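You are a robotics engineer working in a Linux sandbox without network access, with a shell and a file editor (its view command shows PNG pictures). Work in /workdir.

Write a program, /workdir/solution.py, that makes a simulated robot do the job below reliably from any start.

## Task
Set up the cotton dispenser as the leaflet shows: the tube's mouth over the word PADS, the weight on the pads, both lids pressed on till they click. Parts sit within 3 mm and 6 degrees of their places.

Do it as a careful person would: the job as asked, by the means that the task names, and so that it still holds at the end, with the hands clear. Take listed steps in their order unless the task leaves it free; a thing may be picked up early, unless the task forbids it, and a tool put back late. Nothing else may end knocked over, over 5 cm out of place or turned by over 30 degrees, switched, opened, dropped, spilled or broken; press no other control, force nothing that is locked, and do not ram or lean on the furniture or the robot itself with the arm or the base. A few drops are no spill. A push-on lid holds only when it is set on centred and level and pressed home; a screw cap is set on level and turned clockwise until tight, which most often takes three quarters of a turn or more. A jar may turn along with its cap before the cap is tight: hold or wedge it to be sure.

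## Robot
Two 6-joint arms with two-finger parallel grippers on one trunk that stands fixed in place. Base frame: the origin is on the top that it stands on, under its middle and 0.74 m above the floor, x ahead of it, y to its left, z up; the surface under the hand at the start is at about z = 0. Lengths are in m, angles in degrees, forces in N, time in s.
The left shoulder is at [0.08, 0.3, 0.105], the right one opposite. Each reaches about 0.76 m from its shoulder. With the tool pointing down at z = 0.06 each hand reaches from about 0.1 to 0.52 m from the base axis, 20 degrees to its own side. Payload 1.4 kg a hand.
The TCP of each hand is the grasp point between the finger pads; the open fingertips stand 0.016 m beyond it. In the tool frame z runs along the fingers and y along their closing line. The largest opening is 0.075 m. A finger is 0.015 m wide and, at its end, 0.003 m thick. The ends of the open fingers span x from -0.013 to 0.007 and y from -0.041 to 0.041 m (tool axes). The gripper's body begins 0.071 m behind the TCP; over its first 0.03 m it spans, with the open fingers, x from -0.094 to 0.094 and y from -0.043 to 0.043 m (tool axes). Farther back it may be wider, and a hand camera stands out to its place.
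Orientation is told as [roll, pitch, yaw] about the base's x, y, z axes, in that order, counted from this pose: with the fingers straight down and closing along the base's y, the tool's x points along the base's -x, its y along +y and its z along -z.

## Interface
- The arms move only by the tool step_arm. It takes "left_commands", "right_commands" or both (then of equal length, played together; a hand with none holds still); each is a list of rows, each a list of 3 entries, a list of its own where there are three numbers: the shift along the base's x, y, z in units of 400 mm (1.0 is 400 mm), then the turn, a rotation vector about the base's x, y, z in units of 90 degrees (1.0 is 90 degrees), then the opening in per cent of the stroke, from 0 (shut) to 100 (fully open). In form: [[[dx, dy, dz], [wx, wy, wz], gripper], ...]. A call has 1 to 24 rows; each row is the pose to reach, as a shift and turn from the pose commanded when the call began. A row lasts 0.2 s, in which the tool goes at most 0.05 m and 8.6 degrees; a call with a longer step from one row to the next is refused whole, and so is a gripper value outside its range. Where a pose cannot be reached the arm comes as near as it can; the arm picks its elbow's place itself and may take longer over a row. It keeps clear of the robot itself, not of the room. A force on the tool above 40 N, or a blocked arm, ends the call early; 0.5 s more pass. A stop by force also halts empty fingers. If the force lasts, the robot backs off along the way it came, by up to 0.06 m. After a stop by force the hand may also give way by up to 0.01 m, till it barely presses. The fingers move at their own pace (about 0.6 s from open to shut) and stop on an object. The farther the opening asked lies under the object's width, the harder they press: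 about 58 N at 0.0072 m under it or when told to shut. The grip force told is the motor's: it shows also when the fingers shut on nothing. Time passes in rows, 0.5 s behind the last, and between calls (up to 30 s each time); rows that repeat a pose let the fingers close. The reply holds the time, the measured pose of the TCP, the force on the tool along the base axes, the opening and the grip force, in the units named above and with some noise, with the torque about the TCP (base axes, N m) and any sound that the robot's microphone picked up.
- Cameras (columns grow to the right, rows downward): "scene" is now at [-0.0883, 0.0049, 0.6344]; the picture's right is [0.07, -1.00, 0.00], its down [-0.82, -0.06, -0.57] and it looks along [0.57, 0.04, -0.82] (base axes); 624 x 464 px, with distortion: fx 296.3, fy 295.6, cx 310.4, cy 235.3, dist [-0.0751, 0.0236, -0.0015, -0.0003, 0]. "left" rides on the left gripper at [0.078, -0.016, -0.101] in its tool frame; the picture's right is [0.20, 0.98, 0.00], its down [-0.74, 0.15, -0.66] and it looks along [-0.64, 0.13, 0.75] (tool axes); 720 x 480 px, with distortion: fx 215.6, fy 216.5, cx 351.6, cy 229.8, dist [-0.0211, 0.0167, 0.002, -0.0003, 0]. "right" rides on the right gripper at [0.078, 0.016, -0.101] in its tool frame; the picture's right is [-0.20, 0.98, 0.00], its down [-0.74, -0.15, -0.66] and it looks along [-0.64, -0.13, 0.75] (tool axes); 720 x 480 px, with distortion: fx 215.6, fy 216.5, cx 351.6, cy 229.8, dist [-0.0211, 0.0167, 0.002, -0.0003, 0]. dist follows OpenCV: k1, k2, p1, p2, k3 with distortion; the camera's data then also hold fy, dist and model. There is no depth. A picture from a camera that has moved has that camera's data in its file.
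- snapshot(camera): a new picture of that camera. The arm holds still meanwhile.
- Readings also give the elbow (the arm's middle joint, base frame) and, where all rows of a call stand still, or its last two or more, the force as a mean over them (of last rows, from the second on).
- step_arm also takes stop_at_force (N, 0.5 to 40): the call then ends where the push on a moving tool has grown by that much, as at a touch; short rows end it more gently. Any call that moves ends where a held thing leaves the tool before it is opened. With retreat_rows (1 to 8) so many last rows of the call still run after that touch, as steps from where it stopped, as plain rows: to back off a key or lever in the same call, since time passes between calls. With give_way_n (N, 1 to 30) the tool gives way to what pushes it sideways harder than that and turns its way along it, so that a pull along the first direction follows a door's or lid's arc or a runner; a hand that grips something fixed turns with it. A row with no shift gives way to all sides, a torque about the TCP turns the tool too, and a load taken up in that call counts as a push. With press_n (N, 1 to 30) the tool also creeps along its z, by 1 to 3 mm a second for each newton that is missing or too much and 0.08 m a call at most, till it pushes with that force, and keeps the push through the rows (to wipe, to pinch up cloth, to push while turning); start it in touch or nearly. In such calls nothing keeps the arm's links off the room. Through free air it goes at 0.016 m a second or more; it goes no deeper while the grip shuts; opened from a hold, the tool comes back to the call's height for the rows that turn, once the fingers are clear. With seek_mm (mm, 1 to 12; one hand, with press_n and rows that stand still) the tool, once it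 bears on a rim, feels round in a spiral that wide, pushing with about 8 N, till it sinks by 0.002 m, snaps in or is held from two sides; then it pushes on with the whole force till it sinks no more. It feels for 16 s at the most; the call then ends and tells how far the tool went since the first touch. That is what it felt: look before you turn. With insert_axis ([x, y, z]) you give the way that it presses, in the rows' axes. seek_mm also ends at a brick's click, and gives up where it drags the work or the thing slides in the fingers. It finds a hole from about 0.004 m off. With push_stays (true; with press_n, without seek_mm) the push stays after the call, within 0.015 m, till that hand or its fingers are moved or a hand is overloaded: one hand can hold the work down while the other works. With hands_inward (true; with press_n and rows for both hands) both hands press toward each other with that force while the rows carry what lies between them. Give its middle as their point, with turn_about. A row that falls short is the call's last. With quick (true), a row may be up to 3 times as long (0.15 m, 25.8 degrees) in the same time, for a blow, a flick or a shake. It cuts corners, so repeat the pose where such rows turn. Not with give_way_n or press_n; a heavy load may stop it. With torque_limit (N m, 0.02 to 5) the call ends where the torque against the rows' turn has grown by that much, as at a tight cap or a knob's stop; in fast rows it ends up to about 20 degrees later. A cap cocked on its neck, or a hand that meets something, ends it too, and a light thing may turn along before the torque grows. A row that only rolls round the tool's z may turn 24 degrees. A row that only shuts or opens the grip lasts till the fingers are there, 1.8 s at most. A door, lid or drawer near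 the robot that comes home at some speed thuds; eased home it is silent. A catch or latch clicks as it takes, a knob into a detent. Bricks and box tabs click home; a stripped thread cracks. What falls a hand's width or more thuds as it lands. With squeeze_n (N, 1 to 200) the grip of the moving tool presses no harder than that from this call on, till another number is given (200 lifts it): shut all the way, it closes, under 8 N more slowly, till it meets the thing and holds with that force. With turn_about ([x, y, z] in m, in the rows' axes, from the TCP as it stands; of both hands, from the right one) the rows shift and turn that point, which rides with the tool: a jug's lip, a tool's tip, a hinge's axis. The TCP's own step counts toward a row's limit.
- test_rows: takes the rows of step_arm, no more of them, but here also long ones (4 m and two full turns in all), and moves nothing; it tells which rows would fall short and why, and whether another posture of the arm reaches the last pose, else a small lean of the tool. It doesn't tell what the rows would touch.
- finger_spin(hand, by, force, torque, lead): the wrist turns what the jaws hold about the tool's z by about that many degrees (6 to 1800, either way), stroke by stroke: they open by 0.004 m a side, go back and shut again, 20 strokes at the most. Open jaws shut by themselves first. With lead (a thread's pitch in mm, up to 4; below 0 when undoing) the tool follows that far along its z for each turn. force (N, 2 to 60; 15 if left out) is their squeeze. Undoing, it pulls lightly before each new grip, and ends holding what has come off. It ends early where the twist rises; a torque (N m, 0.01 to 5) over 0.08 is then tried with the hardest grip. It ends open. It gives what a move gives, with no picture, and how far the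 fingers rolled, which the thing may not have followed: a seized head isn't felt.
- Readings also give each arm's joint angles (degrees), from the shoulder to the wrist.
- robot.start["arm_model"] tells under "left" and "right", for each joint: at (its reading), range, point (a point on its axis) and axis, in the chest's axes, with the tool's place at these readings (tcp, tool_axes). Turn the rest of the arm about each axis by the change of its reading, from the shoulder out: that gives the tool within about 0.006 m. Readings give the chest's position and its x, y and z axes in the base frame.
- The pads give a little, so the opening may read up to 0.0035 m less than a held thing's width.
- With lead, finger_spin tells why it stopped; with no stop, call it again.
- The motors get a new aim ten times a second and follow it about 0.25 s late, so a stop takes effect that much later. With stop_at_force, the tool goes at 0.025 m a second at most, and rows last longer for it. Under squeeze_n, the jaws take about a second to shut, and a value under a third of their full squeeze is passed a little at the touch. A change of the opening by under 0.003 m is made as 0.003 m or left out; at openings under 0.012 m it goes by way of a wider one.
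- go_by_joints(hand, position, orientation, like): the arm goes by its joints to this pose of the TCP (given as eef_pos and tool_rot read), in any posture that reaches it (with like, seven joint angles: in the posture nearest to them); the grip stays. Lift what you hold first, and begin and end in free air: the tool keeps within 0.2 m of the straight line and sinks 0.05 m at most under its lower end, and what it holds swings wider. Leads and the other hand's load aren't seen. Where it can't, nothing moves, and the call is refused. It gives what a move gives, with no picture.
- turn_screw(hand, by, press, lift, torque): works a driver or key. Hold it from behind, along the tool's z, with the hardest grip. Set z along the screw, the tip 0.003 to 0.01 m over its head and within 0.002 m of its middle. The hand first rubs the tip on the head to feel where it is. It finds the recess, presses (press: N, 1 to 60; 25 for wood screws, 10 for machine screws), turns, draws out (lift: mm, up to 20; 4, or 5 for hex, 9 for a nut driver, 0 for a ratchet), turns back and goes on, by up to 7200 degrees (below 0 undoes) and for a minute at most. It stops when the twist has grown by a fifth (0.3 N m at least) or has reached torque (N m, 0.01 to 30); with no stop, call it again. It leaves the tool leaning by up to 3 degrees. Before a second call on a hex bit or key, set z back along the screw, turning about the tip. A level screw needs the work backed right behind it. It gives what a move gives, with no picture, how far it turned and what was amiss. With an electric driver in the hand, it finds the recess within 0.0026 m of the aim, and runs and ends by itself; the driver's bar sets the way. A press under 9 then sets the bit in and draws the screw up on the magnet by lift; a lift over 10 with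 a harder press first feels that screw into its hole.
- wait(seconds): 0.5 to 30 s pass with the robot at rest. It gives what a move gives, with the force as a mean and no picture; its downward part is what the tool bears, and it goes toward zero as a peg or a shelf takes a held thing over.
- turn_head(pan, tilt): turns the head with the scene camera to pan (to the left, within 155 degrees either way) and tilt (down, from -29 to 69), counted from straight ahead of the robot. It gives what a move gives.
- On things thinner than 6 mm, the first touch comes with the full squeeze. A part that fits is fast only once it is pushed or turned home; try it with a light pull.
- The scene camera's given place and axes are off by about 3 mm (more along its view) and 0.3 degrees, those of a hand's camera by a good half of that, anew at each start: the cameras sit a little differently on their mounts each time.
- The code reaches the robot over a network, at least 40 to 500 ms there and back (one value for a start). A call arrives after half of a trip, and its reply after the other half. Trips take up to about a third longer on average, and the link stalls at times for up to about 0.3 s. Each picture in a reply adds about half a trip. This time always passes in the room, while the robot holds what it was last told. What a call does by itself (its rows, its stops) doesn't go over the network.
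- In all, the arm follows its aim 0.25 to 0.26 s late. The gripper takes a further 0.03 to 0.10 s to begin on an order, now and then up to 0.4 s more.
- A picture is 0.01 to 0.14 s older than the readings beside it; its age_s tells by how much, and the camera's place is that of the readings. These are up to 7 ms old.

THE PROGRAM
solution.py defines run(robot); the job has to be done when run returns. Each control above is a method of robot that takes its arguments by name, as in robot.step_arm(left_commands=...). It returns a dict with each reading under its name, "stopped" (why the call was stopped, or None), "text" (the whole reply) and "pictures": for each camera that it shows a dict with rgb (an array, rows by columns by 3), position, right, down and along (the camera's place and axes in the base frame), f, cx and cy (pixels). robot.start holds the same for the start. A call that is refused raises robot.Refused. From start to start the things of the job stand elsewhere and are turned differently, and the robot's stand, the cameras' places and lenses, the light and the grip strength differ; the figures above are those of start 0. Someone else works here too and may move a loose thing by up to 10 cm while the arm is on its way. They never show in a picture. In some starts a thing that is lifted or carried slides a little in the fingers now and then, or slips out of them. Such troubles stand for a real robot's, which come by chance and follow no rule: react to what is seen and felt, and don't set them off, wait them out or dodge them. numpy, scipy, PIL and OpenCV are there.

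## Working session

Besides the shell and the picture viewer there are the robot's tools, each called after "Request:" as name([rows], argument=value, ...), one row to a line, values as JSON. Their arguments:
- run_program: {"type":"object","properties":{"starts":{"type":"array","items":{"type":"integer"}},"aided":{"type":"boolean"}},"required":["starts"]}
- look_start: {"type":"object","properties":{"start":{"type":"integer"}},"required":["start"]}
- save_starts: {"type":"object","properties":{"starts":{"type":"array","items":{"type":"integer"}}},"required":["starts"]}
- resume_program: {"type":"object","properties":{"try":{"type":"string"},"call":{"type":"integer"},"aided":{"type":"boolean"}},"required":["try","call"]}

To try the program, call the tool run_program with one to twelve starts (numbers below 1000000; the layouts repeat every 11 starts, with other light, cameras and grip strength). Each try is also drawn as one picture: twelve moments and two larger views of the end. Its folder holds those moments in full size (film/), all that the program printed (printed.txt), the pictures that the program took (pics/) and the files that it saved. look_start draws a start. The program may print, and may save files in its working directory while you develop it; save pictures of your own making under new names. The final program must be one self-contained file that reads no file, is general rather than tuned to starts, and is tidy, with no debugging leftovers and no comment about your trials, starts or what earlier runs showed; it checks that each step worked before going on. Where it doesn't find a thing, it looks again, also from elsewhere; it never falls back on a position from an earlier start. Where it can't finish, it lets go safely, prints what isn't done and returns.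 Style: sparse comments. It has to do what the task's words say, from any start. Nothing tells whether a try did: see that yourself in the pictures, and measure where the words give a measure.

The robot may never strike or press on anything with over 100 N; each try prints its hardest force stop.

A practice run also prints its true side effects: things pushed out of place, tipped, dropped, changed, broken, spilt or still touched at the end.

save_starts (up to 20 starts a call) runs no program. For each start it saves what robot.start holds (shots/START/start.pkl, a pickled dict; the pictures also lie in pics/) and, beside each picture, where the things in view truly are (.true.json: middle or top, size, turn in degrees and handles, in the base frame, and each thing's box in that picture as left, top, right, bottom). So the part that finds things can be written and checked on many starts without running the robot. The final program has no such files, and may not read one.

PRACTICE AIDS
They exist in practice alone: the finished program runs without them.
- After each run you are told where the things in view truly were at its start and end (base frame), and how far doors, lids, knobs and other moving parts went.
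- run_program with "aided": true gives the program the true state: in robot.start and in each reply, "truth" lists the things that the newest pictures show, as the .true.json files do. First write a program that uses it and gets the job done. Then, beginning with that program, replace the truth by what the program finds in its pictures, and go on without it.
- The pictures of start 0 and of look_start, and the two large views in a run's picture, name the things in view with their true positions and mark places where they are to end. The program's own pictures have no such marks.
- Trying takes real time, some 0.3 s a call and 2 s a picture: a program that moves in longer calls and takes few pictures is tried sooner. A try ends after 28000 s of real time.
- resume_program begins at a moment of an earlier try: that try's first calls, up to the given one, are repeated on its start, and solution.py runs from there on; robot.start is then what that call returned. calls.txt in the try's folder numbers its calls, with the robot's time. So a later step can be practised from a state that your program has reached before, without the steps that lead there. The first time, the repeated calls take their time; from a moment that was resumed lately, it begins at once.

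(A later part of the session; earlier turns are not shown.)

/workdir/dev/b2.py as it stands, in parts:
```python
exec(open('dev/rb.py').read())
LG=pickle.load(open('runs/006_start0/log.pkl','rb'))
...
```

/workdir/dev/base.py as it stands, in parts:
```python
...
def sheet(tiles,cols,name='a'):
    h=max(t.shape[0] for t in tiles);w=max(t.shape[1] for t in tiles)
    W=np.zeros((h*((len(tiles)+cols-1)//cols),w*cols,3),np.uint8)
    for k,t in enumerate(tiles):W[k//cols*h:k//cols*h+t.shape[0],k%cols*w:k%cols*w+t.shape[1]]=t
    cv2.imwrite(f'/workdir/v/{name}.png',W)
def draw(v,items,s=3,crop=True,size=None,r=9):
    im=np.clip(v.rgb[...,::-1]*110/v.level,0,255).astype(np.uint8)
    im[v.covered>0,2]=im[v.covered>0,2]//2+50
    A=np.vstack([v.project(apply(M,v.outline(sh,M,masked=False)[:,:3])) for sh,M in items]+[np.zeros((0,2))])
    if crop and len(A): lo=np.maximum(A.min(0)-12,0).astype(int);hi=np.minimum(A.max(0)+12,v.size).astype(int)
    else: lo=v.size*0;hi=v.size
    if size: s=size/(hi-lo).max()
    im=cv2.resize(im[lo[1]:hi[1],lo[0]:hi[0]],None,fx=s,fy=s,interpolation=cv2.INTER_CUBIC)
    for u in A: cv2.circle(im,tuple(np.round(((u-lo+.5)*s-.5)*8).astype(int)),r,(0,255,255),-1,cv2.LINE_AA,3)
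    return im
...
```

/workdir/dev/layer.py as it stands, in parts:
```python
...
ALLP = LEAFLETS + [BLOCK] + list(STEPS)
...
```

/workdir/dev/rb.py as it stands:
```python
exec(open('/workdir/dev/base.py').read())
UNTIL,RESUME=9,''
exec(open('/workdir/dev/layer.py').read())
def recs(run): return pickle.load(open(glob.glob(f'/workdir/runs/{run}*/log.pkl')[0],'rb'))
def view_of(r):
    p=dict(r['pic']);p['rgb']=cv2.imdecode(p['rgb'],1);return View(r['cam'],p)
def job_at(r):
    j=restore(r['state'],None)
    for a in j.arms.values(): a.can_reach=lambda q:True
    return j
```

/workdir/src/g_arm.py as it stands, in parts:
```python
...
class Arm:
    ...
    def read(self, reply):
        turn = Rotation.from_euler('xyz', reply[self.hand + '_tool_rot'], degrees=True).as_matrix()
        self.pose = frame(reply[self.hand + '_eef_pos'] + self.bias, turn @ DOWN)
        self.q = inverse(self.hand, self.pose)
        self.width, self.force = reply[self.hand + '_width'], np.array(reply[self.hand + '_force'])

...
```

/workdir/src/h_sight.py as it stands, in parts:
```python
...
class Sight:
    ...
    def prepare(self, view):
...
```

```bash
cd /workdir; grep -v "stroke\|obs [a-z]* block\|follow\|== install" runs/015_start0/out.txt | sed 's/  */ /g' | cut -c1-150
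```

```text
[116 247] == pick round lid real 108s
[117 257] grip (0.04,) width 39.9 0.1
[121 264] obs left round lid True q0.78 s1 n106 q0.79 s0 n106 d [-0.9 -1.2 -0.5 0. 0.1 0. ] err [ 0.4 3.3 -0. ] -0.0
[123 268] obs left round lid True q0.76 s2 n98 q0.75 s0 n98 d [ 0.6 -0.7 -0.1 0.1 0.1 -0. ] err [ 0.6 3.2 -0. ] 0.0
[125 272] trim [ 3.94 2.83 -6.16 2.53 -2.97 0.43] -> [-0.05 -0.62 -5.79 1.65 -1.46 1.26]
[126 274] bow 3.32 push 0 moved [ 0.08 2.25 0.07 0.05 -0.08 -0.18] F [ 0.9 -0.4 -1.7]
[127 276] bow 1.29 push 0 moved [-0.4 1.46 -0.11 0.09 0. 0.18] F [ 1.9 0.2 -1.9]
[127 276] lower rest [ 0.01 -0.5 -0.29 -1.83 1.55 -1.57]
[129 280] grip (0, 40) width 16.4 33.9
[130 282] == set_down round lid real 150s
[133 286] obs left tube True q0.70 s4 n65 d [ 0.4 0. -0.9 -0. 0.1 0.1] err [0.6 0.7 0.5] -0.6
[133 286] obs left round lid True q0.82 s1 n80 q0.83 s0 n80 d [-0.1 -0.4 0.6 0. -0.1 0. ] err [ 1.3 1.6 -0.1] 0.0
[135 291] bow 0.98 push 0 moved [ 0.05 0.87 -0.07 0.1 -0.01 -0.05] F [ 1.3 0. -0.8]
[136 293] bow 0.50 push 0 moved [ 0.01 0.06 -0.02 0.06 -0. -0.01] F [-2.7 0.1 -0.4]
[137 295] bow 0.77 push 0 moved [-0.03 0.14 -0.11 0.07 -0. 0.03] F [-1.7 -0.1 1.2]
[137 295] lower rest [-3.17 0.45 0.48 -0.12 1.5 -0.03]
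[138 297] grip (0.04,) width 40.4 0.1
[139 299] == pick round lid real 173s
[140 301] grip (0.04,) width 40.4 0.0
[143 304] obs left round lid True q0.80 s0 n117 q0.80 s0 n117 d [ 0.6 -0. -0.3 -0. -0. -0. ] err [ 1.2 1.5 -0. ] 0.0
[145 307] obs left round lid True q0.82 s5 n106 q0.82 s1 n106 d [-0.5 1.4 -0.1 0.2 -0.1 0. ] err [ 1.1 1.7 -0. ] 0.0
[146 310] trim [ 0.69 0.88 -6.33 0.4 -1.78 0.01] -> [-0.38 0.2 -6.76 0.16 -1.57 -0.01]
[147 312] bow 1.78 push 0 moved [-0.01 1.48 0.04 -0.02 0.04 0.03] F [ 2. -0.6 0.4]
[147 312] lower rest [ 0.75 -0.01 0.86 -0.05 1.16 0.05]
[149 315] grip (0, 40) width 16.1 38.6
[150 318] == place round lid real 193s
[153 324] obs left tube True q0.68 s0 n121 d [-0. 0. 0.1 0.1 -0. 0. ] err [0.5 0.7 0.6] -0.6
[153 324] obs left round lid True q0.72 s2 n91 q0.73 s0 n89 d [ 0.6 -0.7 -0.4 -0.1 -0.4 -0. ] err [ 0.4 0.9 -0.6] -0.0
[155 326] obs left tube True q0.67 s1 n118 d [-0. 0.2 -0.1 -0. 0. 0. ] err [0.5 0.7 0.6] -0.6
[155 326] obs left round lid True q0.74 s0 n89 q0.74 s0 n89 d [ 0.1 -0. -0.1 0. -0.1 0. ] err [ 0.9 0.7 -0.1] -0.0
[159 336] trim [ 1.07 1.62 -3.37 -0.5 -0.73 0.5 ] -> [ 0.2 0.05 -3.69 -1.73 -0.23 4.8 ]
[160 336] obs left tube True q0.69 s1 n119 d [ 0. -0.1 0. 0. -0. -0. ] err [0.5 0.7 0.6] -0.6
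[160 336] obs left round lid True q0.73 s0 n89 q0.73 s0 n89 d [-0. 0. 0. 0. -0. -0.] err [ 1.2 0.1 -0.5] -0.0
[167 351] trim [-0.49 -1.07 -3.95 -1.85 -0.16 4.68] -> [-0.31 -0.24 -4.48 -0.97 -0.48 -0.92]
[168 351] obs left tube True q0.68 s0 n119 d [-0. 0.1 0. 0. 0. 0. ] err [0.5 0.7 0.6] -0.5
[168 351] obs left round lid True q0.73 s0 n89 q0.73 s0 n90 d [ 0.1 -0. -0.1 -0. -0. -0. ] err [ 0.7 0.9 -0.1] 0.0
[168 351] trim [ 0.05 0.32 -4.33 -0.91 -0.43 -0.96] -> [ 0.05 0.32 -4.33 -0.91 -0.43 -0.96]
[169 353] bow 1.42 push 0 moved [-0.09 1.45 -0.1 0.05 -0.01 -0.12] F [ 1.3 1. -0.5]
[169 353] lower rest [ 0.3 -0.93 0.22 1.21 1.03 0.76]
[170 355] bow 0.60 push 0 moved [-0.02 0.44 -0.05 0.01 0.01 0.01] F [-1.1 0.9 0.1]
[170 355] lower rest [ 0.58 -1.12 1.18 1.38 1.39 0.77]
[171 355] obs left tube True q0.63 s1 n109 d [ 0. -0.1 0. 0.1 -0. -0. ] err [0.5 1.7 0.6] 0.5
[171 355] obs left round lid True q0.73 s0 n89 q0.74 s0 n90 d [ 0.1 -0. -0. 0. -0.1 -0. ] err [ 1.1 0.1 -0.5] 0.0
[172 358] grip (0.024,) width 24.1 0.1
[174 360] obs left tube True q0.59 s0 n100 d [ 0. 0. -0. 0. 0. 0.] err [0.5 0.7 0.6] 0.5
[174 360] obs left round lid True q0.80 s1 n116 q0.80 s1 n116 d [ 0.3 -0.2 1.2 0.1 -0.1 -0. ] err [0.5 1.1 0.4] -0.0
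[174 360] == true in block [-60.5 -0.2 126. ] yaw -0.0 est in home [ -0.04 0.32 111.82 0.05 0.11 38.35]
[174 360] == press round lid real 254s
[175 363] grip (0,) width 0.0 36.7
[178 366] obs left tube True q0.58 s1 n103 d [ 0.2 0. -0.1 -0.1 0. -0.1] err [0.6 0.7 0.5] 0.5
[178 366] obs left round lid True q0.79 s0 n108 q0.79 s0 n108 d [-0.1 -0.1 0.2 0.1 0. 0. ] err [0.5 1. 0.5] -0.0
[181 373] trim [-0.61 1.61 -5.46 -0.34 -1.03 0.23] -> [ 0.3 -0.1 -5.29 -0.86 -1.09 0.08]
[182 376] bow 0.92 push 0 moved [-0.06 0.56 0. 0.08 0.01 -0.03] F [ 1.6 -1.6 2.5]
[183 378] bow 0.66 push 0 moved [-0.06 0.03 -0.01 -0.02 0.01 0.06] F [-2.6 1.8 -0.8]
[184 380] bow 0.94 push 0 moved [-0.05 0. -0.01 0.01 -0.01 -0.05] F [-0.2 -0.7 1.8]
[184 380] lower rest [-1.14 -0.58 1.97 0.77 0.81 -0.26]
[185 382] bow 0.30 push 8 moved [ 0.15 0.09 -0.1 0.01 -0.01 -0.05] F [ 0.8 -0.5 2.4]
[186 384] !! step_arm None ['heard: snap']
[186 384] bow 0.30 push 13 moved [ 0.05 0.26 -0.21 0.22 -0.02 0.01] F [-5.3 2.3 -5. ]
[187 386] bow 0.30 push 18 moved [-0.07 0.43 -0.5 0.42 0.04 0.02] F [ 0.8 -0.5 2.6]
[188 388] bow 0.30 push 23 moved [-0.02 0.13 -0.15 0.16 -0.01 -0. ] F [-1. 0.1 1.8]
[189 390] bow 0.30 push 28 moved [ 0.09 0.15 -0.23 0.22 -0.01 -0.01] F [ 1.3 -0.2 3. ]
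[191 393] obs left tube True q0.53 s1 n101 d [ 0.2 -0. -0.1 -0.1 0. -0.1] err [0.6 1.7 0.5] 0.5
[191 393] obs left round lid True q0.72 s2 n110 q0.72 s1 n110 d [ 0. 0.2 -0.6 0. 0. 0. ] err [0.4 1.1 1.4] 0.0
[191 393] == true in block [-60.5 -0.2 125. ] yaw -0.0 est in home [ 0.03 0.19 111.84 -0.01 0.23 38.35]
[191 393] == pick jar real 288s
[192 411] grip (0.07200000000000001,) width 72.1 0.0
[197 420] obs right jar True q0.53 s2 n100 q0.53 s1 n100 d [-1.3 -3.5 -2.6 -0.1 -0.1 1.3] err [-0.5 -1.8 -0. ] -0.6
[199 424] obs right jar True q0.39 s2 n100 q0.40 s1 n100 d [ 0.1 -1.7 -0.3 -0.3 -0. -0.3] err [-0.7 -1.9 -0. ] -0.8
[201 428] trim [-1.8 1.03 -4.72 0.45 -0.2 0.16] -> [-0.18 -0.14 -4. -0.12 -0.69 -0.02]
[202 431] bow 0.47 push 0 moved [-0.06 0.53 0.02 -0.03 0.04 0.04] F [-3. -1.5 -2.4]
[202 431] lower rest [ 0.29 -0.21 -0.83 0.13 0.72 0.01]
[204 434] grip (0, 30) width 47.5 25.9
[205 437] == set_down jar real 334s
[209 445] obs right jar True q0.53 s2 n79 q0.55 s0 n79 d [ 0.2 0.5 -0.3 -0.4 -0.5 -1. ] err [0.1 2.6 0.4] -1.3
[211 450] bow 0.58 push 0 moved [-0.02 0.44 0.02 -0.05 0.1 0.08] F [0.7 1.2 0.2]
[212 452] bow 0.43 push 0 moved [ 0. 0.05 0. -0.03 -0.05 -0.09] F [-1. -2.3 -1.4]
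[213 454] bow 0.69 push 0 moved [ 0.06 0.03 -0.04 0. 0.02 0.04] F [-0.4 -1.5 -0.5]
[213 454] lower rest [-5.12 1.09 0.64 -0.7 0.04 0.77]
[214 455] grip (0.07200000000000001,) width 71.5 0.0
[215 458] == pick jar real 350s
[216 460] grip (0.07200000000000001,) width 71.5 0.0
[219 462] obs right jar True q0.56 s1 n100 q0.57 s1 n100 d [ 0.8 -0.1 0.6 0.2 0.2 0.6] err [-0.3 1.7 0. ] -0.1
[221 466] obs right jar True q0.50 s0 n98 q0.50 s0 n98 d [-0.2 0.1 0.3 0.1 0.1 0. ] err [-0.2 1.7 0. ] -0.1
[223 470] trim [ 0.13 -2.63 -7.03 0.57 0.01 -0.09] -> [ 0.23 0.14 -6.73 1.18 0.27 0.72]
[224 472] bow 0.87 push 0 moved [ 0.11 0.55 0.01 0.06 -0.1 -0.06] F [-0.9 0. -1.1]
[225 474] bow 0.61 push 0 moved [-0.02 0.47 0.05 -0.08 0.05 0.01] F [ 0.3 0.4 -1. ]
[225 474] lower rest [-0.82 -0.23 -1.29 -1.28 -0.28 -0.69]
[227 478] grip (0, 30) width 47.6 28.5
[228 481] == place jar real 369s
[231 484] obs right jar True q0.52 s2 n79 q0.52 s0 n79 d [-0.7 -0. -0.1 -0.3 -0.4 -0.6] err [ 0.7 2.5 -0.5] -1.3
[233 488] obs right jar True q0.60 s0 n79 q0.60 s0 n79 d [-0. -0. 0. -0. -0. 0.1] err [ 0.5 1.4 -0.6] -0.9
[240 502] trim [ 1.21 0.08 -1.34 0.36 -0.24 -0.37] -> [ 0.19 -1.16 -1.89 0.41 0.23 -0.51]
[241 502] obs right jar True q0.56 s0 n79 q0.57 s0 n79 d [-0. -0. 0. -0. -0. 0.] err [ 0.1 1.8 -1. ] -0.8
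[248 518] trim [-0.72 -0.24 -1.99 0.53 0.24 -0.51] -> [-1.28 0.42 -2.55 0.46 0.12 0.26]
[249 518] obs right jar True q0.57 s0 n79 q0.58 s0 n79 d [-0. 0. -0. 0. 0. 0.1] err [ 0.4 1.8 -0.4] -0.5
[252 525] trim [-0.88 -0.19 -2.63 0.53 0.08 0.17] -> [ 0.03 -0.19 -2.82 0.62 0.14 -0.16]
[253 525] obs right jar True q0.56 s0 n79 q0.56 s0 n79 d [-0. 0. -0. 0. 0. 0.] err [ 0.2 2.8 -1.1] -1.1
[257 534] trim [-0.81 0.01 -2.85 0.71 0.19 -0.15] -> [ 0.02 -0.2 -3.3 0.4 -0.35 0.96]
[258 536] bow 0.87 push 0 moved [ 0.04 0.73 -0.12 0.09 -0.05 -0.02] F [-0.4 -0.2 -2.1]
[258 536] lower rest [-0.37 0.01 1.89 -0.66 0.48 -0.96]
[260 541] bow 0.25 push 0 moved [ 0.11 0.38 -0.1 0.01 -0.12 0. ] F [-3.4 -4.2 -3.5]
[260 541] lower rest [ 0.69 0.61 -0.49 -0.21 -0.31 0.41]
[261 541] obs right jar True q0.54 s0 n43 q0.55 s0 n45 d [ 0. -0. -0. -0. -0. -0.] err [ 0.9 1.5 -0.5] -0.9
[262 543] grip (0.056,) width 55.5 0.0
[264 546] obs right jar True q0.64 s1 n66 q0.64 s1 n66 d [ 0. 0.1 -0.3 0. 0.3 0.8] err [ 0.7 1.1 -0.2] -0.2
[264 546] == true in block [ 6.3 -0.9 44. ] yaw 1.0 est in home [ 6.36 -0.36 13.77 -0.06 -0.25 -88.9 ]
[264 546] == pick bud sheaf real 443s
[265 549] grip (0.059000000000000004,) width 58.6 0.0
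[268 554] obs right bud sheaf True q0.61 s2 n52 q0.61 s1 n52 d [-1.1 -2.2 0.1 -0.2 0.1 -0.1] err [ 0.1 -2.2 -0.5] 0.0
[270 557] obs right bud sheaf True q0.65 s4 n52 q0.66 s0 n52 d [-1. 1.6 0.2 0.1 0. 0.1] err [-0.3 -1.8 -0.5] -0.0
[270 557] trim [ 0.09 -0.43 -11.17 -0.06 -1.07 -0.27] -> [ 0.09 -0.43 -11.17 -0.06 -1.07 -0.27]
[271 560] bow 1.84 push 0 moved [-0.07 1.57 0.03 -0. 0.13 0.03] F [ 2.4 0.1 -0.5]
[271 560] lower rest [-0.1 0.32 1.41 0.16 0.74 0.28]
[273 564] grip (0, 20) width 34.4 16.6
[274 567] == place bud sheaf real 462s
[278 576] obs right jar True q0.57 s3 n55 d [-1.1 1.9 0.1 0.3 0.2 0.5] err [ 1. 0.9 -0.2] 0.2
[278 576] obs right bud sheaf True q0.65 s1 n51 q0.66 s0 n51 d [-0. 0.4 0.1 -0.2 0.4 -0. ] err [ 2.1 1.7 -0.9] 0.0
[280 579] obs right jar True q0.59 s1 n55 d [ 0.8 -0.1 0.1 0.1 -0. 0. ] err [ 1.1 0.9 -0.2] 0.2
[280 579] obs right bud sheaf True q0.67 s0 n51 q0.71 s0 n51 d [ 0. 0. -0.2 -0.2 0.2 -0. ] err [ 1.7 1.5 -0.6] 0.0
[286 592] trim [ 1.34 -0.37 -3.14 0.9 -0.88 -0.02] -> [ 0.21 -0.32 -5.31 0.81 -0.96 2.01]
[287 592] obs right jar True q0.58 s0 n55 d [-0.1 0.1 -0.3 0.1 0. -0. ] err [ 1.1 0.9 -0.3] 0.2
[287 592] obs right bud sheaf True q0.66 s0 n51 q0.67 s0 n51 d [ 0.1 0. -0.1 -0.1 0. -0. ] err [ 2.2 2.6 -2. ] 0.0
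[292 603] trim [-0.2 -0.58 -5.79 0.95 -1.01 1.96] -> [ 0.17 0.19 -10.38 1.74 -0.59 -1.45]
[293 603] obs right jar True q0.57 s0 n55 d [-0.2 0.1 -0.1 0. 0. 0.1] err [ 1.1 0.9 -0.3] 0.3
[293 603] obs right bud sheaf True q0.67 s0 n51 q0.68 s0 n51 d [ 0.1 0. -0.1 -0.1 0. -0. ] err [ 2.5 1.8 -1.4] 0.0
[300 618] trim [ -0.08 0.36 -10.38 1.84 -0.58 -1.4 ] -> [ -1.57 -2.09 -15.7 1.36 -0.9 -0.34]
[301 618] obs right jar True q0.60 s2 n56 d [ 0.6 -0.1 0.2 0. -0. 0. ] err [ 1.1 0.9 -0.3] 0.3
[301 618] obs right bud sheaf True q0.70 s0 n51 q0.70 s0 n51 d [ 0. -0. -0. -0. 0. 0.] err [ 1.9 2.6 -0.9] 0.0
[308 634] trim [ -0.5 -2.16 -14.82 1.38 -0.92 -0.42] -> [ -0.19 -1.39 -11.24 1.45 -0.52 -1.1 ]
[309 636] bow 1.82 push 0 moved [-0. 2.1 -0.25 0.15 -0.05 -0.03] F [4.7 6.9 3.1]
[309 636] lower rest [ 0.51 1.16 -0.94 -1.97 0.87 1.04]
[311 642] lower rest [-1.41 -1.31 -0.23 0.01 0.11 0.14]
[312 642] obs right jar True q0.53 s0 n49 d [ 0. 0.3 0. -0.1 -0. -0. ] err [ 1. 1.3 -0.2] 0.2
[312 642] obs right bud sheaf True q0.47 s0 n51 q0.49 s0 n51 d [ 0. -0. 0. -0. -0. -0.] err [ 1.8 2.5 -1.3] 0.0
[313 645] grip (0.043000000000000003,) width 43.5 0.0
[315 648] obs right jar True q0.57 s1 n66 d [-0. 0.1 -0.2 -0. 0.1 0. ] err [ 1. 1.4 -0.4] 0.3
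[315 648] obs right bud sheaf False q0.29 s6 n51 q0.29 s1 n51 d [0. 0. 0. 0. 0. 0.] err [3. 2.4 0.1] 0.0
[315 648] == true in block [ 8.2 -2.1 42. ] yaw -0.0 est in home [ 0. 0. 6. -0. -0. -97.21]
[315 648] == pick square lid real 560s
[316 650] grip (0.04,) width 40.4 0.1
[319 654] obs right square lid True q0.70 s4 n105 q0.70 s2 n105 d [-1.2 1.7 1.4 -0.2 -0. -0. ] err [-0.4 -0.3 0.1] 0.1
[321 658] obs right square lid True q0.47 s1 n106 q0.49 s0 n107 d [-0.3 0.3 0.1 -0. -0. 0. ] err [-0.5 -0.2 0.1] 0.2
[324 665] trim [ 1.62 2.78 -6.6 1.29 -1.58 0.15] -> [ 0.36 0.24 -7.49 0.63 -1.41 0.58]
[325 667] bow 2.67 push 0 moved [ 0. 1.82 0.05 -0.05 0.03 -0.04] F [0.5 2.8 0. ]
[326 669] bow 1.10 push 0 moved [-0. 0.82 -0.02 -0. 0.05 0.03] F [1.3 1.5 0.4]
[326 669] lower rest [-0.39 0.04 0.01 -0.43 1.28 -0.59]
[328 672] grip (0, 40) width 16.4 33.9
[329 675] == place square lid real 582s
[333 682] obs right jar True q0.59 s0 n46 d [-0.1 0. 0.1 0. 0.1 -0. ] err [ 1.1 0.9 -0.3] 0.3
[333 682] obs right square lid True q0.55 s1 n89 q0.62 s3 n86 d [ 1.6 3.1 0.3 4. -2.4 -0.2] err [2.1 3.3 0.1] 0.1
[333 682] TROUBLE place the right arm has no straight way to its goal
[333 682] TROUBLE install the right arm has no straight way to its goal
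[333 682] END real 591s
```

```bash
cd /workdir && awk -F'[][ ]' '($2>=229&&$2<=257)||($2>=276&&$2<=308)' runs/015_start0/out.txt | grep "stroke\|follow\|block" | sed 's/  */ /g' | cut -c1-135; cat > dev/o.py <<'EOF'
# usage: o.py run size cols n[:partindex] ...  overlays of the fits
exec(open('dev/rb.py').read())
R=recs(sys.argv[1]);tiles=[]
for a in sys.argv[4:]:
    n,*k=a.split(':');n=int(n)
    r=next(r for r in R if r['kind']=='pic' and r['n']==n);j=job_at(r);v=j.sight.prepare(view_of(r))
    O=[o for o in R if o['kind']=='obs' and o['n']==n and (not k or ALLP[o['part']].name.startswith(tuple(k[0].split(','))))]
    im=draw(v,[(ALLP[o['part']].shape,o['after']) for o in O],size=int(sys.argv[2]),crop=bool(k),r=0 if k[1:] else 8)
    if r['cam']!='scene': im=im[::-1,::-1].copy()
    cv2.putText(im,a,(3,14),0,.5,(0,255,0));tiles.append(im)
sheet(tiles,int(sys.argv[3]))
EOF
sed -i 's/    for u in A: cv2.circle/    for u in A[:len(A)*(r>0)]: cv2.circle/' dev/base.py; python dev/o.py 015 480 3 321:squ 333:squ,jar 333:squ,jar:x 315:bud,jar 315:bud,jar:x 191:rou,tub
```

```text
[230 484] follow right to [ 55. 39. -38. -28. 1. 2.] miss [-0.08 0.33 -0.27 0.26 0.13 -0.21] mm [ 0.1 -0.1 -1.6] F [ 0.1 1.2 -1.2]
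[231 484] obs right block True q0.49 s1 n120 q0.49 s0 n120 d [-0.1 -0.2 0. 0.1 0. 0.2] err [0.1 1.2 0. ] -0.3
[232 488] follow right to [ 55. 38. -34. -32. 2. 4.] miss [ 0.08 0.16 0.44 -0.32 0.08 0.11] mm [-0.7 0.4 -3.4] F [-1. 0.3 -0.2]
[233 488] obs right block False q0.44 s1 n123 q0.44 s1 n123 d [0. 0. 0. 0. 0. 0.] err [0.1 1.2 0. ] -0.3
[234 490] stroke [ 0 0 0 -1 1 1] by [ 0. 0. 0. -0.14 -0.3 -0.26] miss [ 0.02 -0. 0.03 -0.36 0.01 0.17]
[235 492] stroke [ 0 0 0 -1 0 0] by [0. 0. 0. 0.34 0. 0. ] miss [ 0.06 0.08 -0.11 0.59 -0.08 -0.03]
[236 494] stroke [ 0 0 0 -1 0 1] by [ 0. 0. 0. -0.51 0. 0.1 ] miss [-0.02 -0.05 0.08 0.37 -0.04 0.01]
[237 496] stroke [ 0 0 0 -1 0 1] by [ 0. 0. 0. -0.43 0. -0.28] miss [ 0.05 -0.05 0.04 -0.36 -0.01 -0.06]
[238 498] stroke [ 0 0 0 -1 0 1] by [0. 0. 0. 0.33 0. 0.35] miss [ 0.02 -0.02 0.01 -0.31 0.08 -0.19]
[239 500] stroke [ 0 0 0 -1 0 1] by [0. 0. 0. 0.31 0. 0.57] miss [-0.01 -0.01 0.01 -0.32 -0.02 0.15]
[240 502] stroke [ 0 0 0 -1 0 1] by [ 0. 0. 0. 0.31 0. -0.29] miss [ 0.08 0.1 -0.2 -0.01 -0.04 -0.14]
[241 502] obs right block True q0.46 s5 n123 q0.45 s0 n123 d [-1.3 0.8 0.1 0.1 0.1 0.1] err [0.1 1.3 0. ] -0.3
[242 505] stroke [ 0 0 0 -1 0 1] by [ 0. 0. 0. 0.11 0. -0.38] miss [ 0.01 -0.08 0.14 0.69 0.01 -0.01]
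[243 507] stroke [ 0 0 0 -1 0 1] by [ 0. 0. 0. -0.8 0. 0.12] miss [-0.08 0.05 -0.12 -0.03 -0.02 0.28]
[244 509] stroke [ 0 0 0 -1 0 1] by [ 0. 0. 0. 0.11 0. -0.86] miss [-0.1 -0.07 0.15 0.51 0.09 0.17]
[245 511] stroke [ 0 0 0 -1 0 1] by [ 0. 0. 0. -0.63 0. -0.51] miss [-0.04 -0.11 0.14 0.49 -0.05 0.01]
[246 514] stroke [ 0 0 0 -1 1 1] by [ 0. 0. 0. -0.59 0.34 0.64] miss [ 0.08 0.12 -0.27 -0.24 0.04 -0.03]
[247 516] stroke [ 0 0 0 -1 0 1] by [0. 0. 0. 0.45 0. 0.67] miss [ 0.04 -0.12 0.22 -0.25 -0. -0.25]
[248 518] stroke [0 0 0 0 1 1] by [ 0. 0. 0. 0. -0.32 -0.5 ] miss [-0.03 0.12 -0.22 0.17 -0.25 -0.01]
[249 518] obs right block True q0.48 s0 n121 q0.48 s0 n121 d [ 0.2 0.2 -0.1 0.1 -0. 0. ] err [0.1 1.2 0. ] -0.3
[250 520] stroke [ 0 0 0 -1 0 1] by [ 0. 0. 0. 0.12 0. -0.43] miss [ 0.13 -0.11 0.15 0.25 -0.11 -0.05]
[251 522] stroke [ 0 0 0 -1 0 1] by [ 0. 0. 0. -0.36 0. 0.54] miss [-0.02 -0.01 0.02 -0.65 0.09 -0.11]
[252 525] stroke [ 0 0 0 -1 0 1] by [0. 0. 0. 0.64 0. 0.29] miss [ 0.01 -0. -0.04 0. 0. -0.01]
[253 525] obs right block True q0.47 s3 n121 q0.46 s0 n122 d [-0.6 0.2 0.1 0.1 0. 0. ] err [0.1 1.2 0. ] -0.3
[254 528] stroke [0 0 0 0 0 1] by [ 0. 0. 0. 0. 0. -0.51] miss [-0.08 0. -0.02 0.01 0.05 -0.05]
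[255 530] stroke [0 0 0 0 0 1] by [ 0. 0. 0. 0. 0. -0.31] miss [-0.03 0.1 -0.17 0.07 0.02 0.34]
[256 532] stroke [ 0 0 0 -1 1 1] by [0. 0. 0. 0.14 0.27 0.32] miss [-0.03 -0.08 0.13 -0.18 -0.17 0.06]
[257 534] stroke [0 0 0 0 0 1] by [ 0. 0. 0. 0. 0. -0.78] miss [-0. -0.06 0.01 0.04 -0.01 -0.19]
[277 576] follow right to [ 55. 39. -52. -19. 0. -2.] miss [-0.03 0.15 -0.03 0.23 0.04 0.3 ] mm [-0.1 -0.7 -1.4] F [ 0.2 0.7 -1.2]
[278 576] obs right block False q0.43 s1 n90 q0.47 s5 n85 d [0. 0. 0. 0. 0. 0.] err [0.5 1. 0. ] -0.3
[279 579] follow right to [ 55. 37. -46. -24. 1. -3.] miss [-0.01 0.69 -1.05 0.86 0.17 -0.14] mm [-0.4 0.3 -1.2] F [5.2 7.6 5.3]
[280 579] obs right block False q0.43 s2 n90 q0.43 s0 n90 d [0. 0. 0. 0. 0. 0.] err [0.5 1.1 0. ] -0.2
[281 582] stroke [ 0 0 0 0 1 -1] by [ 0. 0. 0. 0. -0.85 -1.64] miss [-0. -0.18 0.39 -0.23 -0.03 0.3 ]
[282 584] stroke [ 0 0 0 0 0 -1] by [ 0. 0. 0. 0. 0. -0.4] miss [ 0.04 0.1 -0.07 0.16 -0.02 0.18]
[283 586] stroke [ 0 0 0 -1 0 0] by [ 0. 0. 0. -0.22 0. 0. ] miss [ 0.02 0.14 -0.27 -0.25 -0.05 0.01]
[284 588] stroke [ 0 0 0 -1 0 0] by [0. 0. 0. 0.44 0. 0. ] miss [-0.03 0.02 -0.07 -0.29 -0.03 -0.07]
[285 590] stroke [ 0 0 0 -1 0 -1] by [ 0. 0. 0. 0.34 0. -0.16] miss [-0.05 -0.09 0.28 -0.03 0.06 0.18]
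[286 592] stroke [ 0 0 0 -1 0 -1] by [ 0. 0. 0. -0.16 0. -0.34] miss [ 0.06 -0.04 -0.6 0.39 -0.02 0.06]
[287 592] obs right block False q0.44 s1 n89 q0.44 s0 n90 d [0. 0. 0. 0. 0. 0.] err [0.6 1.1 0. ] -0.2
[288 595] stroke [ 0 0 0 0 1 -1] by [0. 0. 0. 0. 0.88 2.88] miss [ 0.02 0.02 -0.87 0.06 0.04 -0.21]
[289 597] stroke [ 0 0 0 -1 0 -1] by [0. 0. 0. 0.63 0. 0.51] miss [-0.01 0.11 -0.19 -0.23 0.05 0.16]
[290 599] stroke [ 0 0 0 -1 0 0] by [0. 0. 0. 0.36 0. 0. ] miss [ 0.03 -0.11 -0.11 -0.22 -0.12 -0.02]
[291 601] stroke [ 0 0 0 -1 0 -1] by [ 0. 0. 0. 0.31 0. -0.21] miss [ 0.04 0.05 0.01 0.03 -0.02 0. ]
[292 603] stroke [ 0 0 0 0 0 -1] by [0. 0. 0. 0. 0. 0.19] miss [-0.06 -0.01 0.02 -0.01 0.14 0.03]
[293 603] obs right block False q0.42 s1 n90 q0.42 s0 n90 d [0. 0. 0. 0. 0. 0.] err [ 0.6 1.1 -0. ] -0.2
[294 606] stroke [ 0 0 0 0 0 -1] by [ 0. 0. 0. 0. 0. -0.22] miss [-0.04 -0.1 0.16 -0.15 -0. -0.11]
[295 608] stroke [ 0 0 0 0 0 -1] by [ 0. 0. 0. 0. 0. -0.13] miss [-0.03 0.07 -0.17 0.09 0.01 -0. ]
[296 610] stroke [ 0 0 0 0 0 -1] by [ 0. 0. 0. 0. 0. -0.19] miss [ 0.04 0.05 -0.82 0.06 -0.05 -0. ]
[297 612] stroke [ 0 0 0 -1 0 -1] by [0. 0. 0. 0.53 0. 0.16] miss [-0.1 -0.03 -0.11 -0.18 0.03 0.17]
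[298 614] stroke [ 0 0 0 -1 0 -1] by [ 0. 0. 0. 0.26 0. -0.77] miss [ 0.04 -0.02 0.1 0.23 -0.09 -0.03]
[299 616] stroke [ 0 0 0 -1 0 0] by [ 0. 0. 0. -0.3 0. 0. ] miss [-0.04 -0.05 -0.3 -0.05 0.1 0.05]
[300 618] stroke [ 0 0 0 -1 0 0] by [0. 0. 0. 0.26 0. 0. ] miss [-0.01 0.1 0.09 -0.56 -0. 0.01]
[301 618] obs right block False q0.40 s3 n90 q0.44 s7 n82 d [0. 0. 0. 0. 0. 0.] err [ 0.6 1.1 -0. ] -0.2
[302 621] stroke [ 0 0 0 -1 0 -1] by [0. 0. 0. 0.38 0. 0.64] miss [ 0.1 -0.07 0.21 0.03 -0.08 -0.04]
[303 623] stroke [ 0 0 0 -1 0 -1] by [ 0. 0. 0. -0.18 0. 0.42] miss [-0.11 -0.11 0.2 0.01 0.08 0.18]
[304 625] stroke [ 0 0 0 -1 0 -1] by [ 0. 0. 0. -0.14 0. -0.64] miss [ 0.02 0.19 -0.08 0.02 -0.04 -0.04]
[305 627] stroke [ 0 0 0 0 0 -1] by [0. 0. 0. 0. 0. 0.02] miss [ 0.05 -0.06 0.16 -0.09 -0.02 0.11]
[306 629] stroke [ 0 0 0 0 0 -1] by [0. 0. 0. 0. 0. 0.18] miss [ 0.06 0.01 0.29 0.01 -0.02 -0.07]
[307 631] stroke [ 0 0 0 -1 0 -1] by [ 0. 0. 0. -0.2 0. 0.41] miss [-0.09 -0.07 0.12 0.25 0.06 0. ]
[308 634] stroke [ 0 0 0 -1 0 -1] by [ 0. 0. 0. -0.33 0. -0.39] miss [ 0.07 -0.17 0.38 -0.49 -0.02 -0.08]
```

View /workdir/v/a.png

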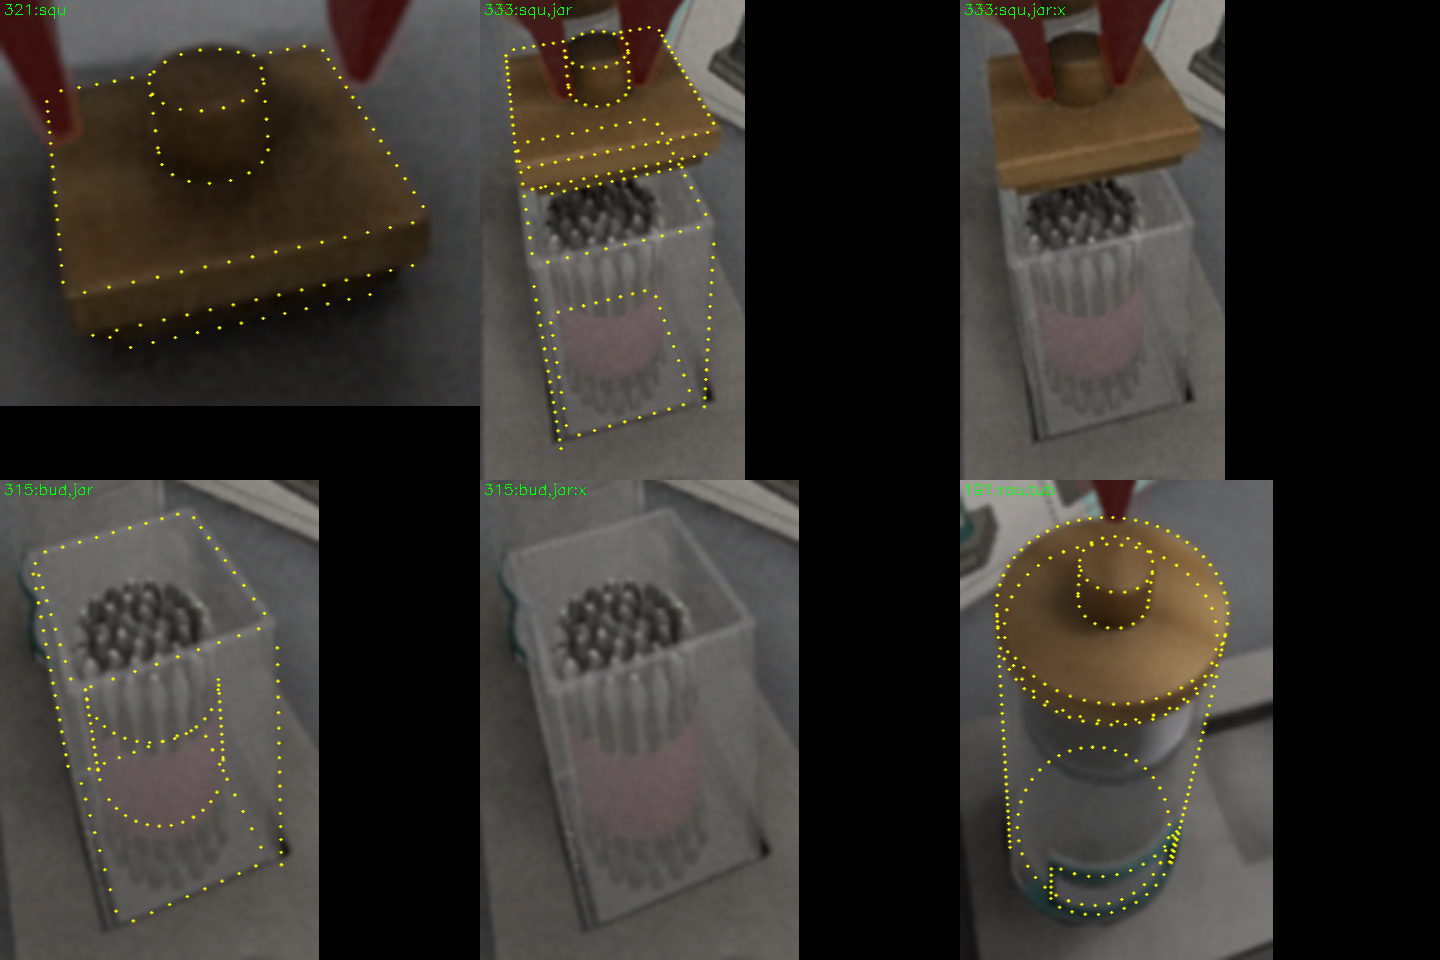

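```bash
cd /workdir && python dev/o.py 015 700 2 249:blo,jar 249:blo,jar:x 287:blo,jar,bud 287:blo,jar,bud:x
```

```text
(no output)
```

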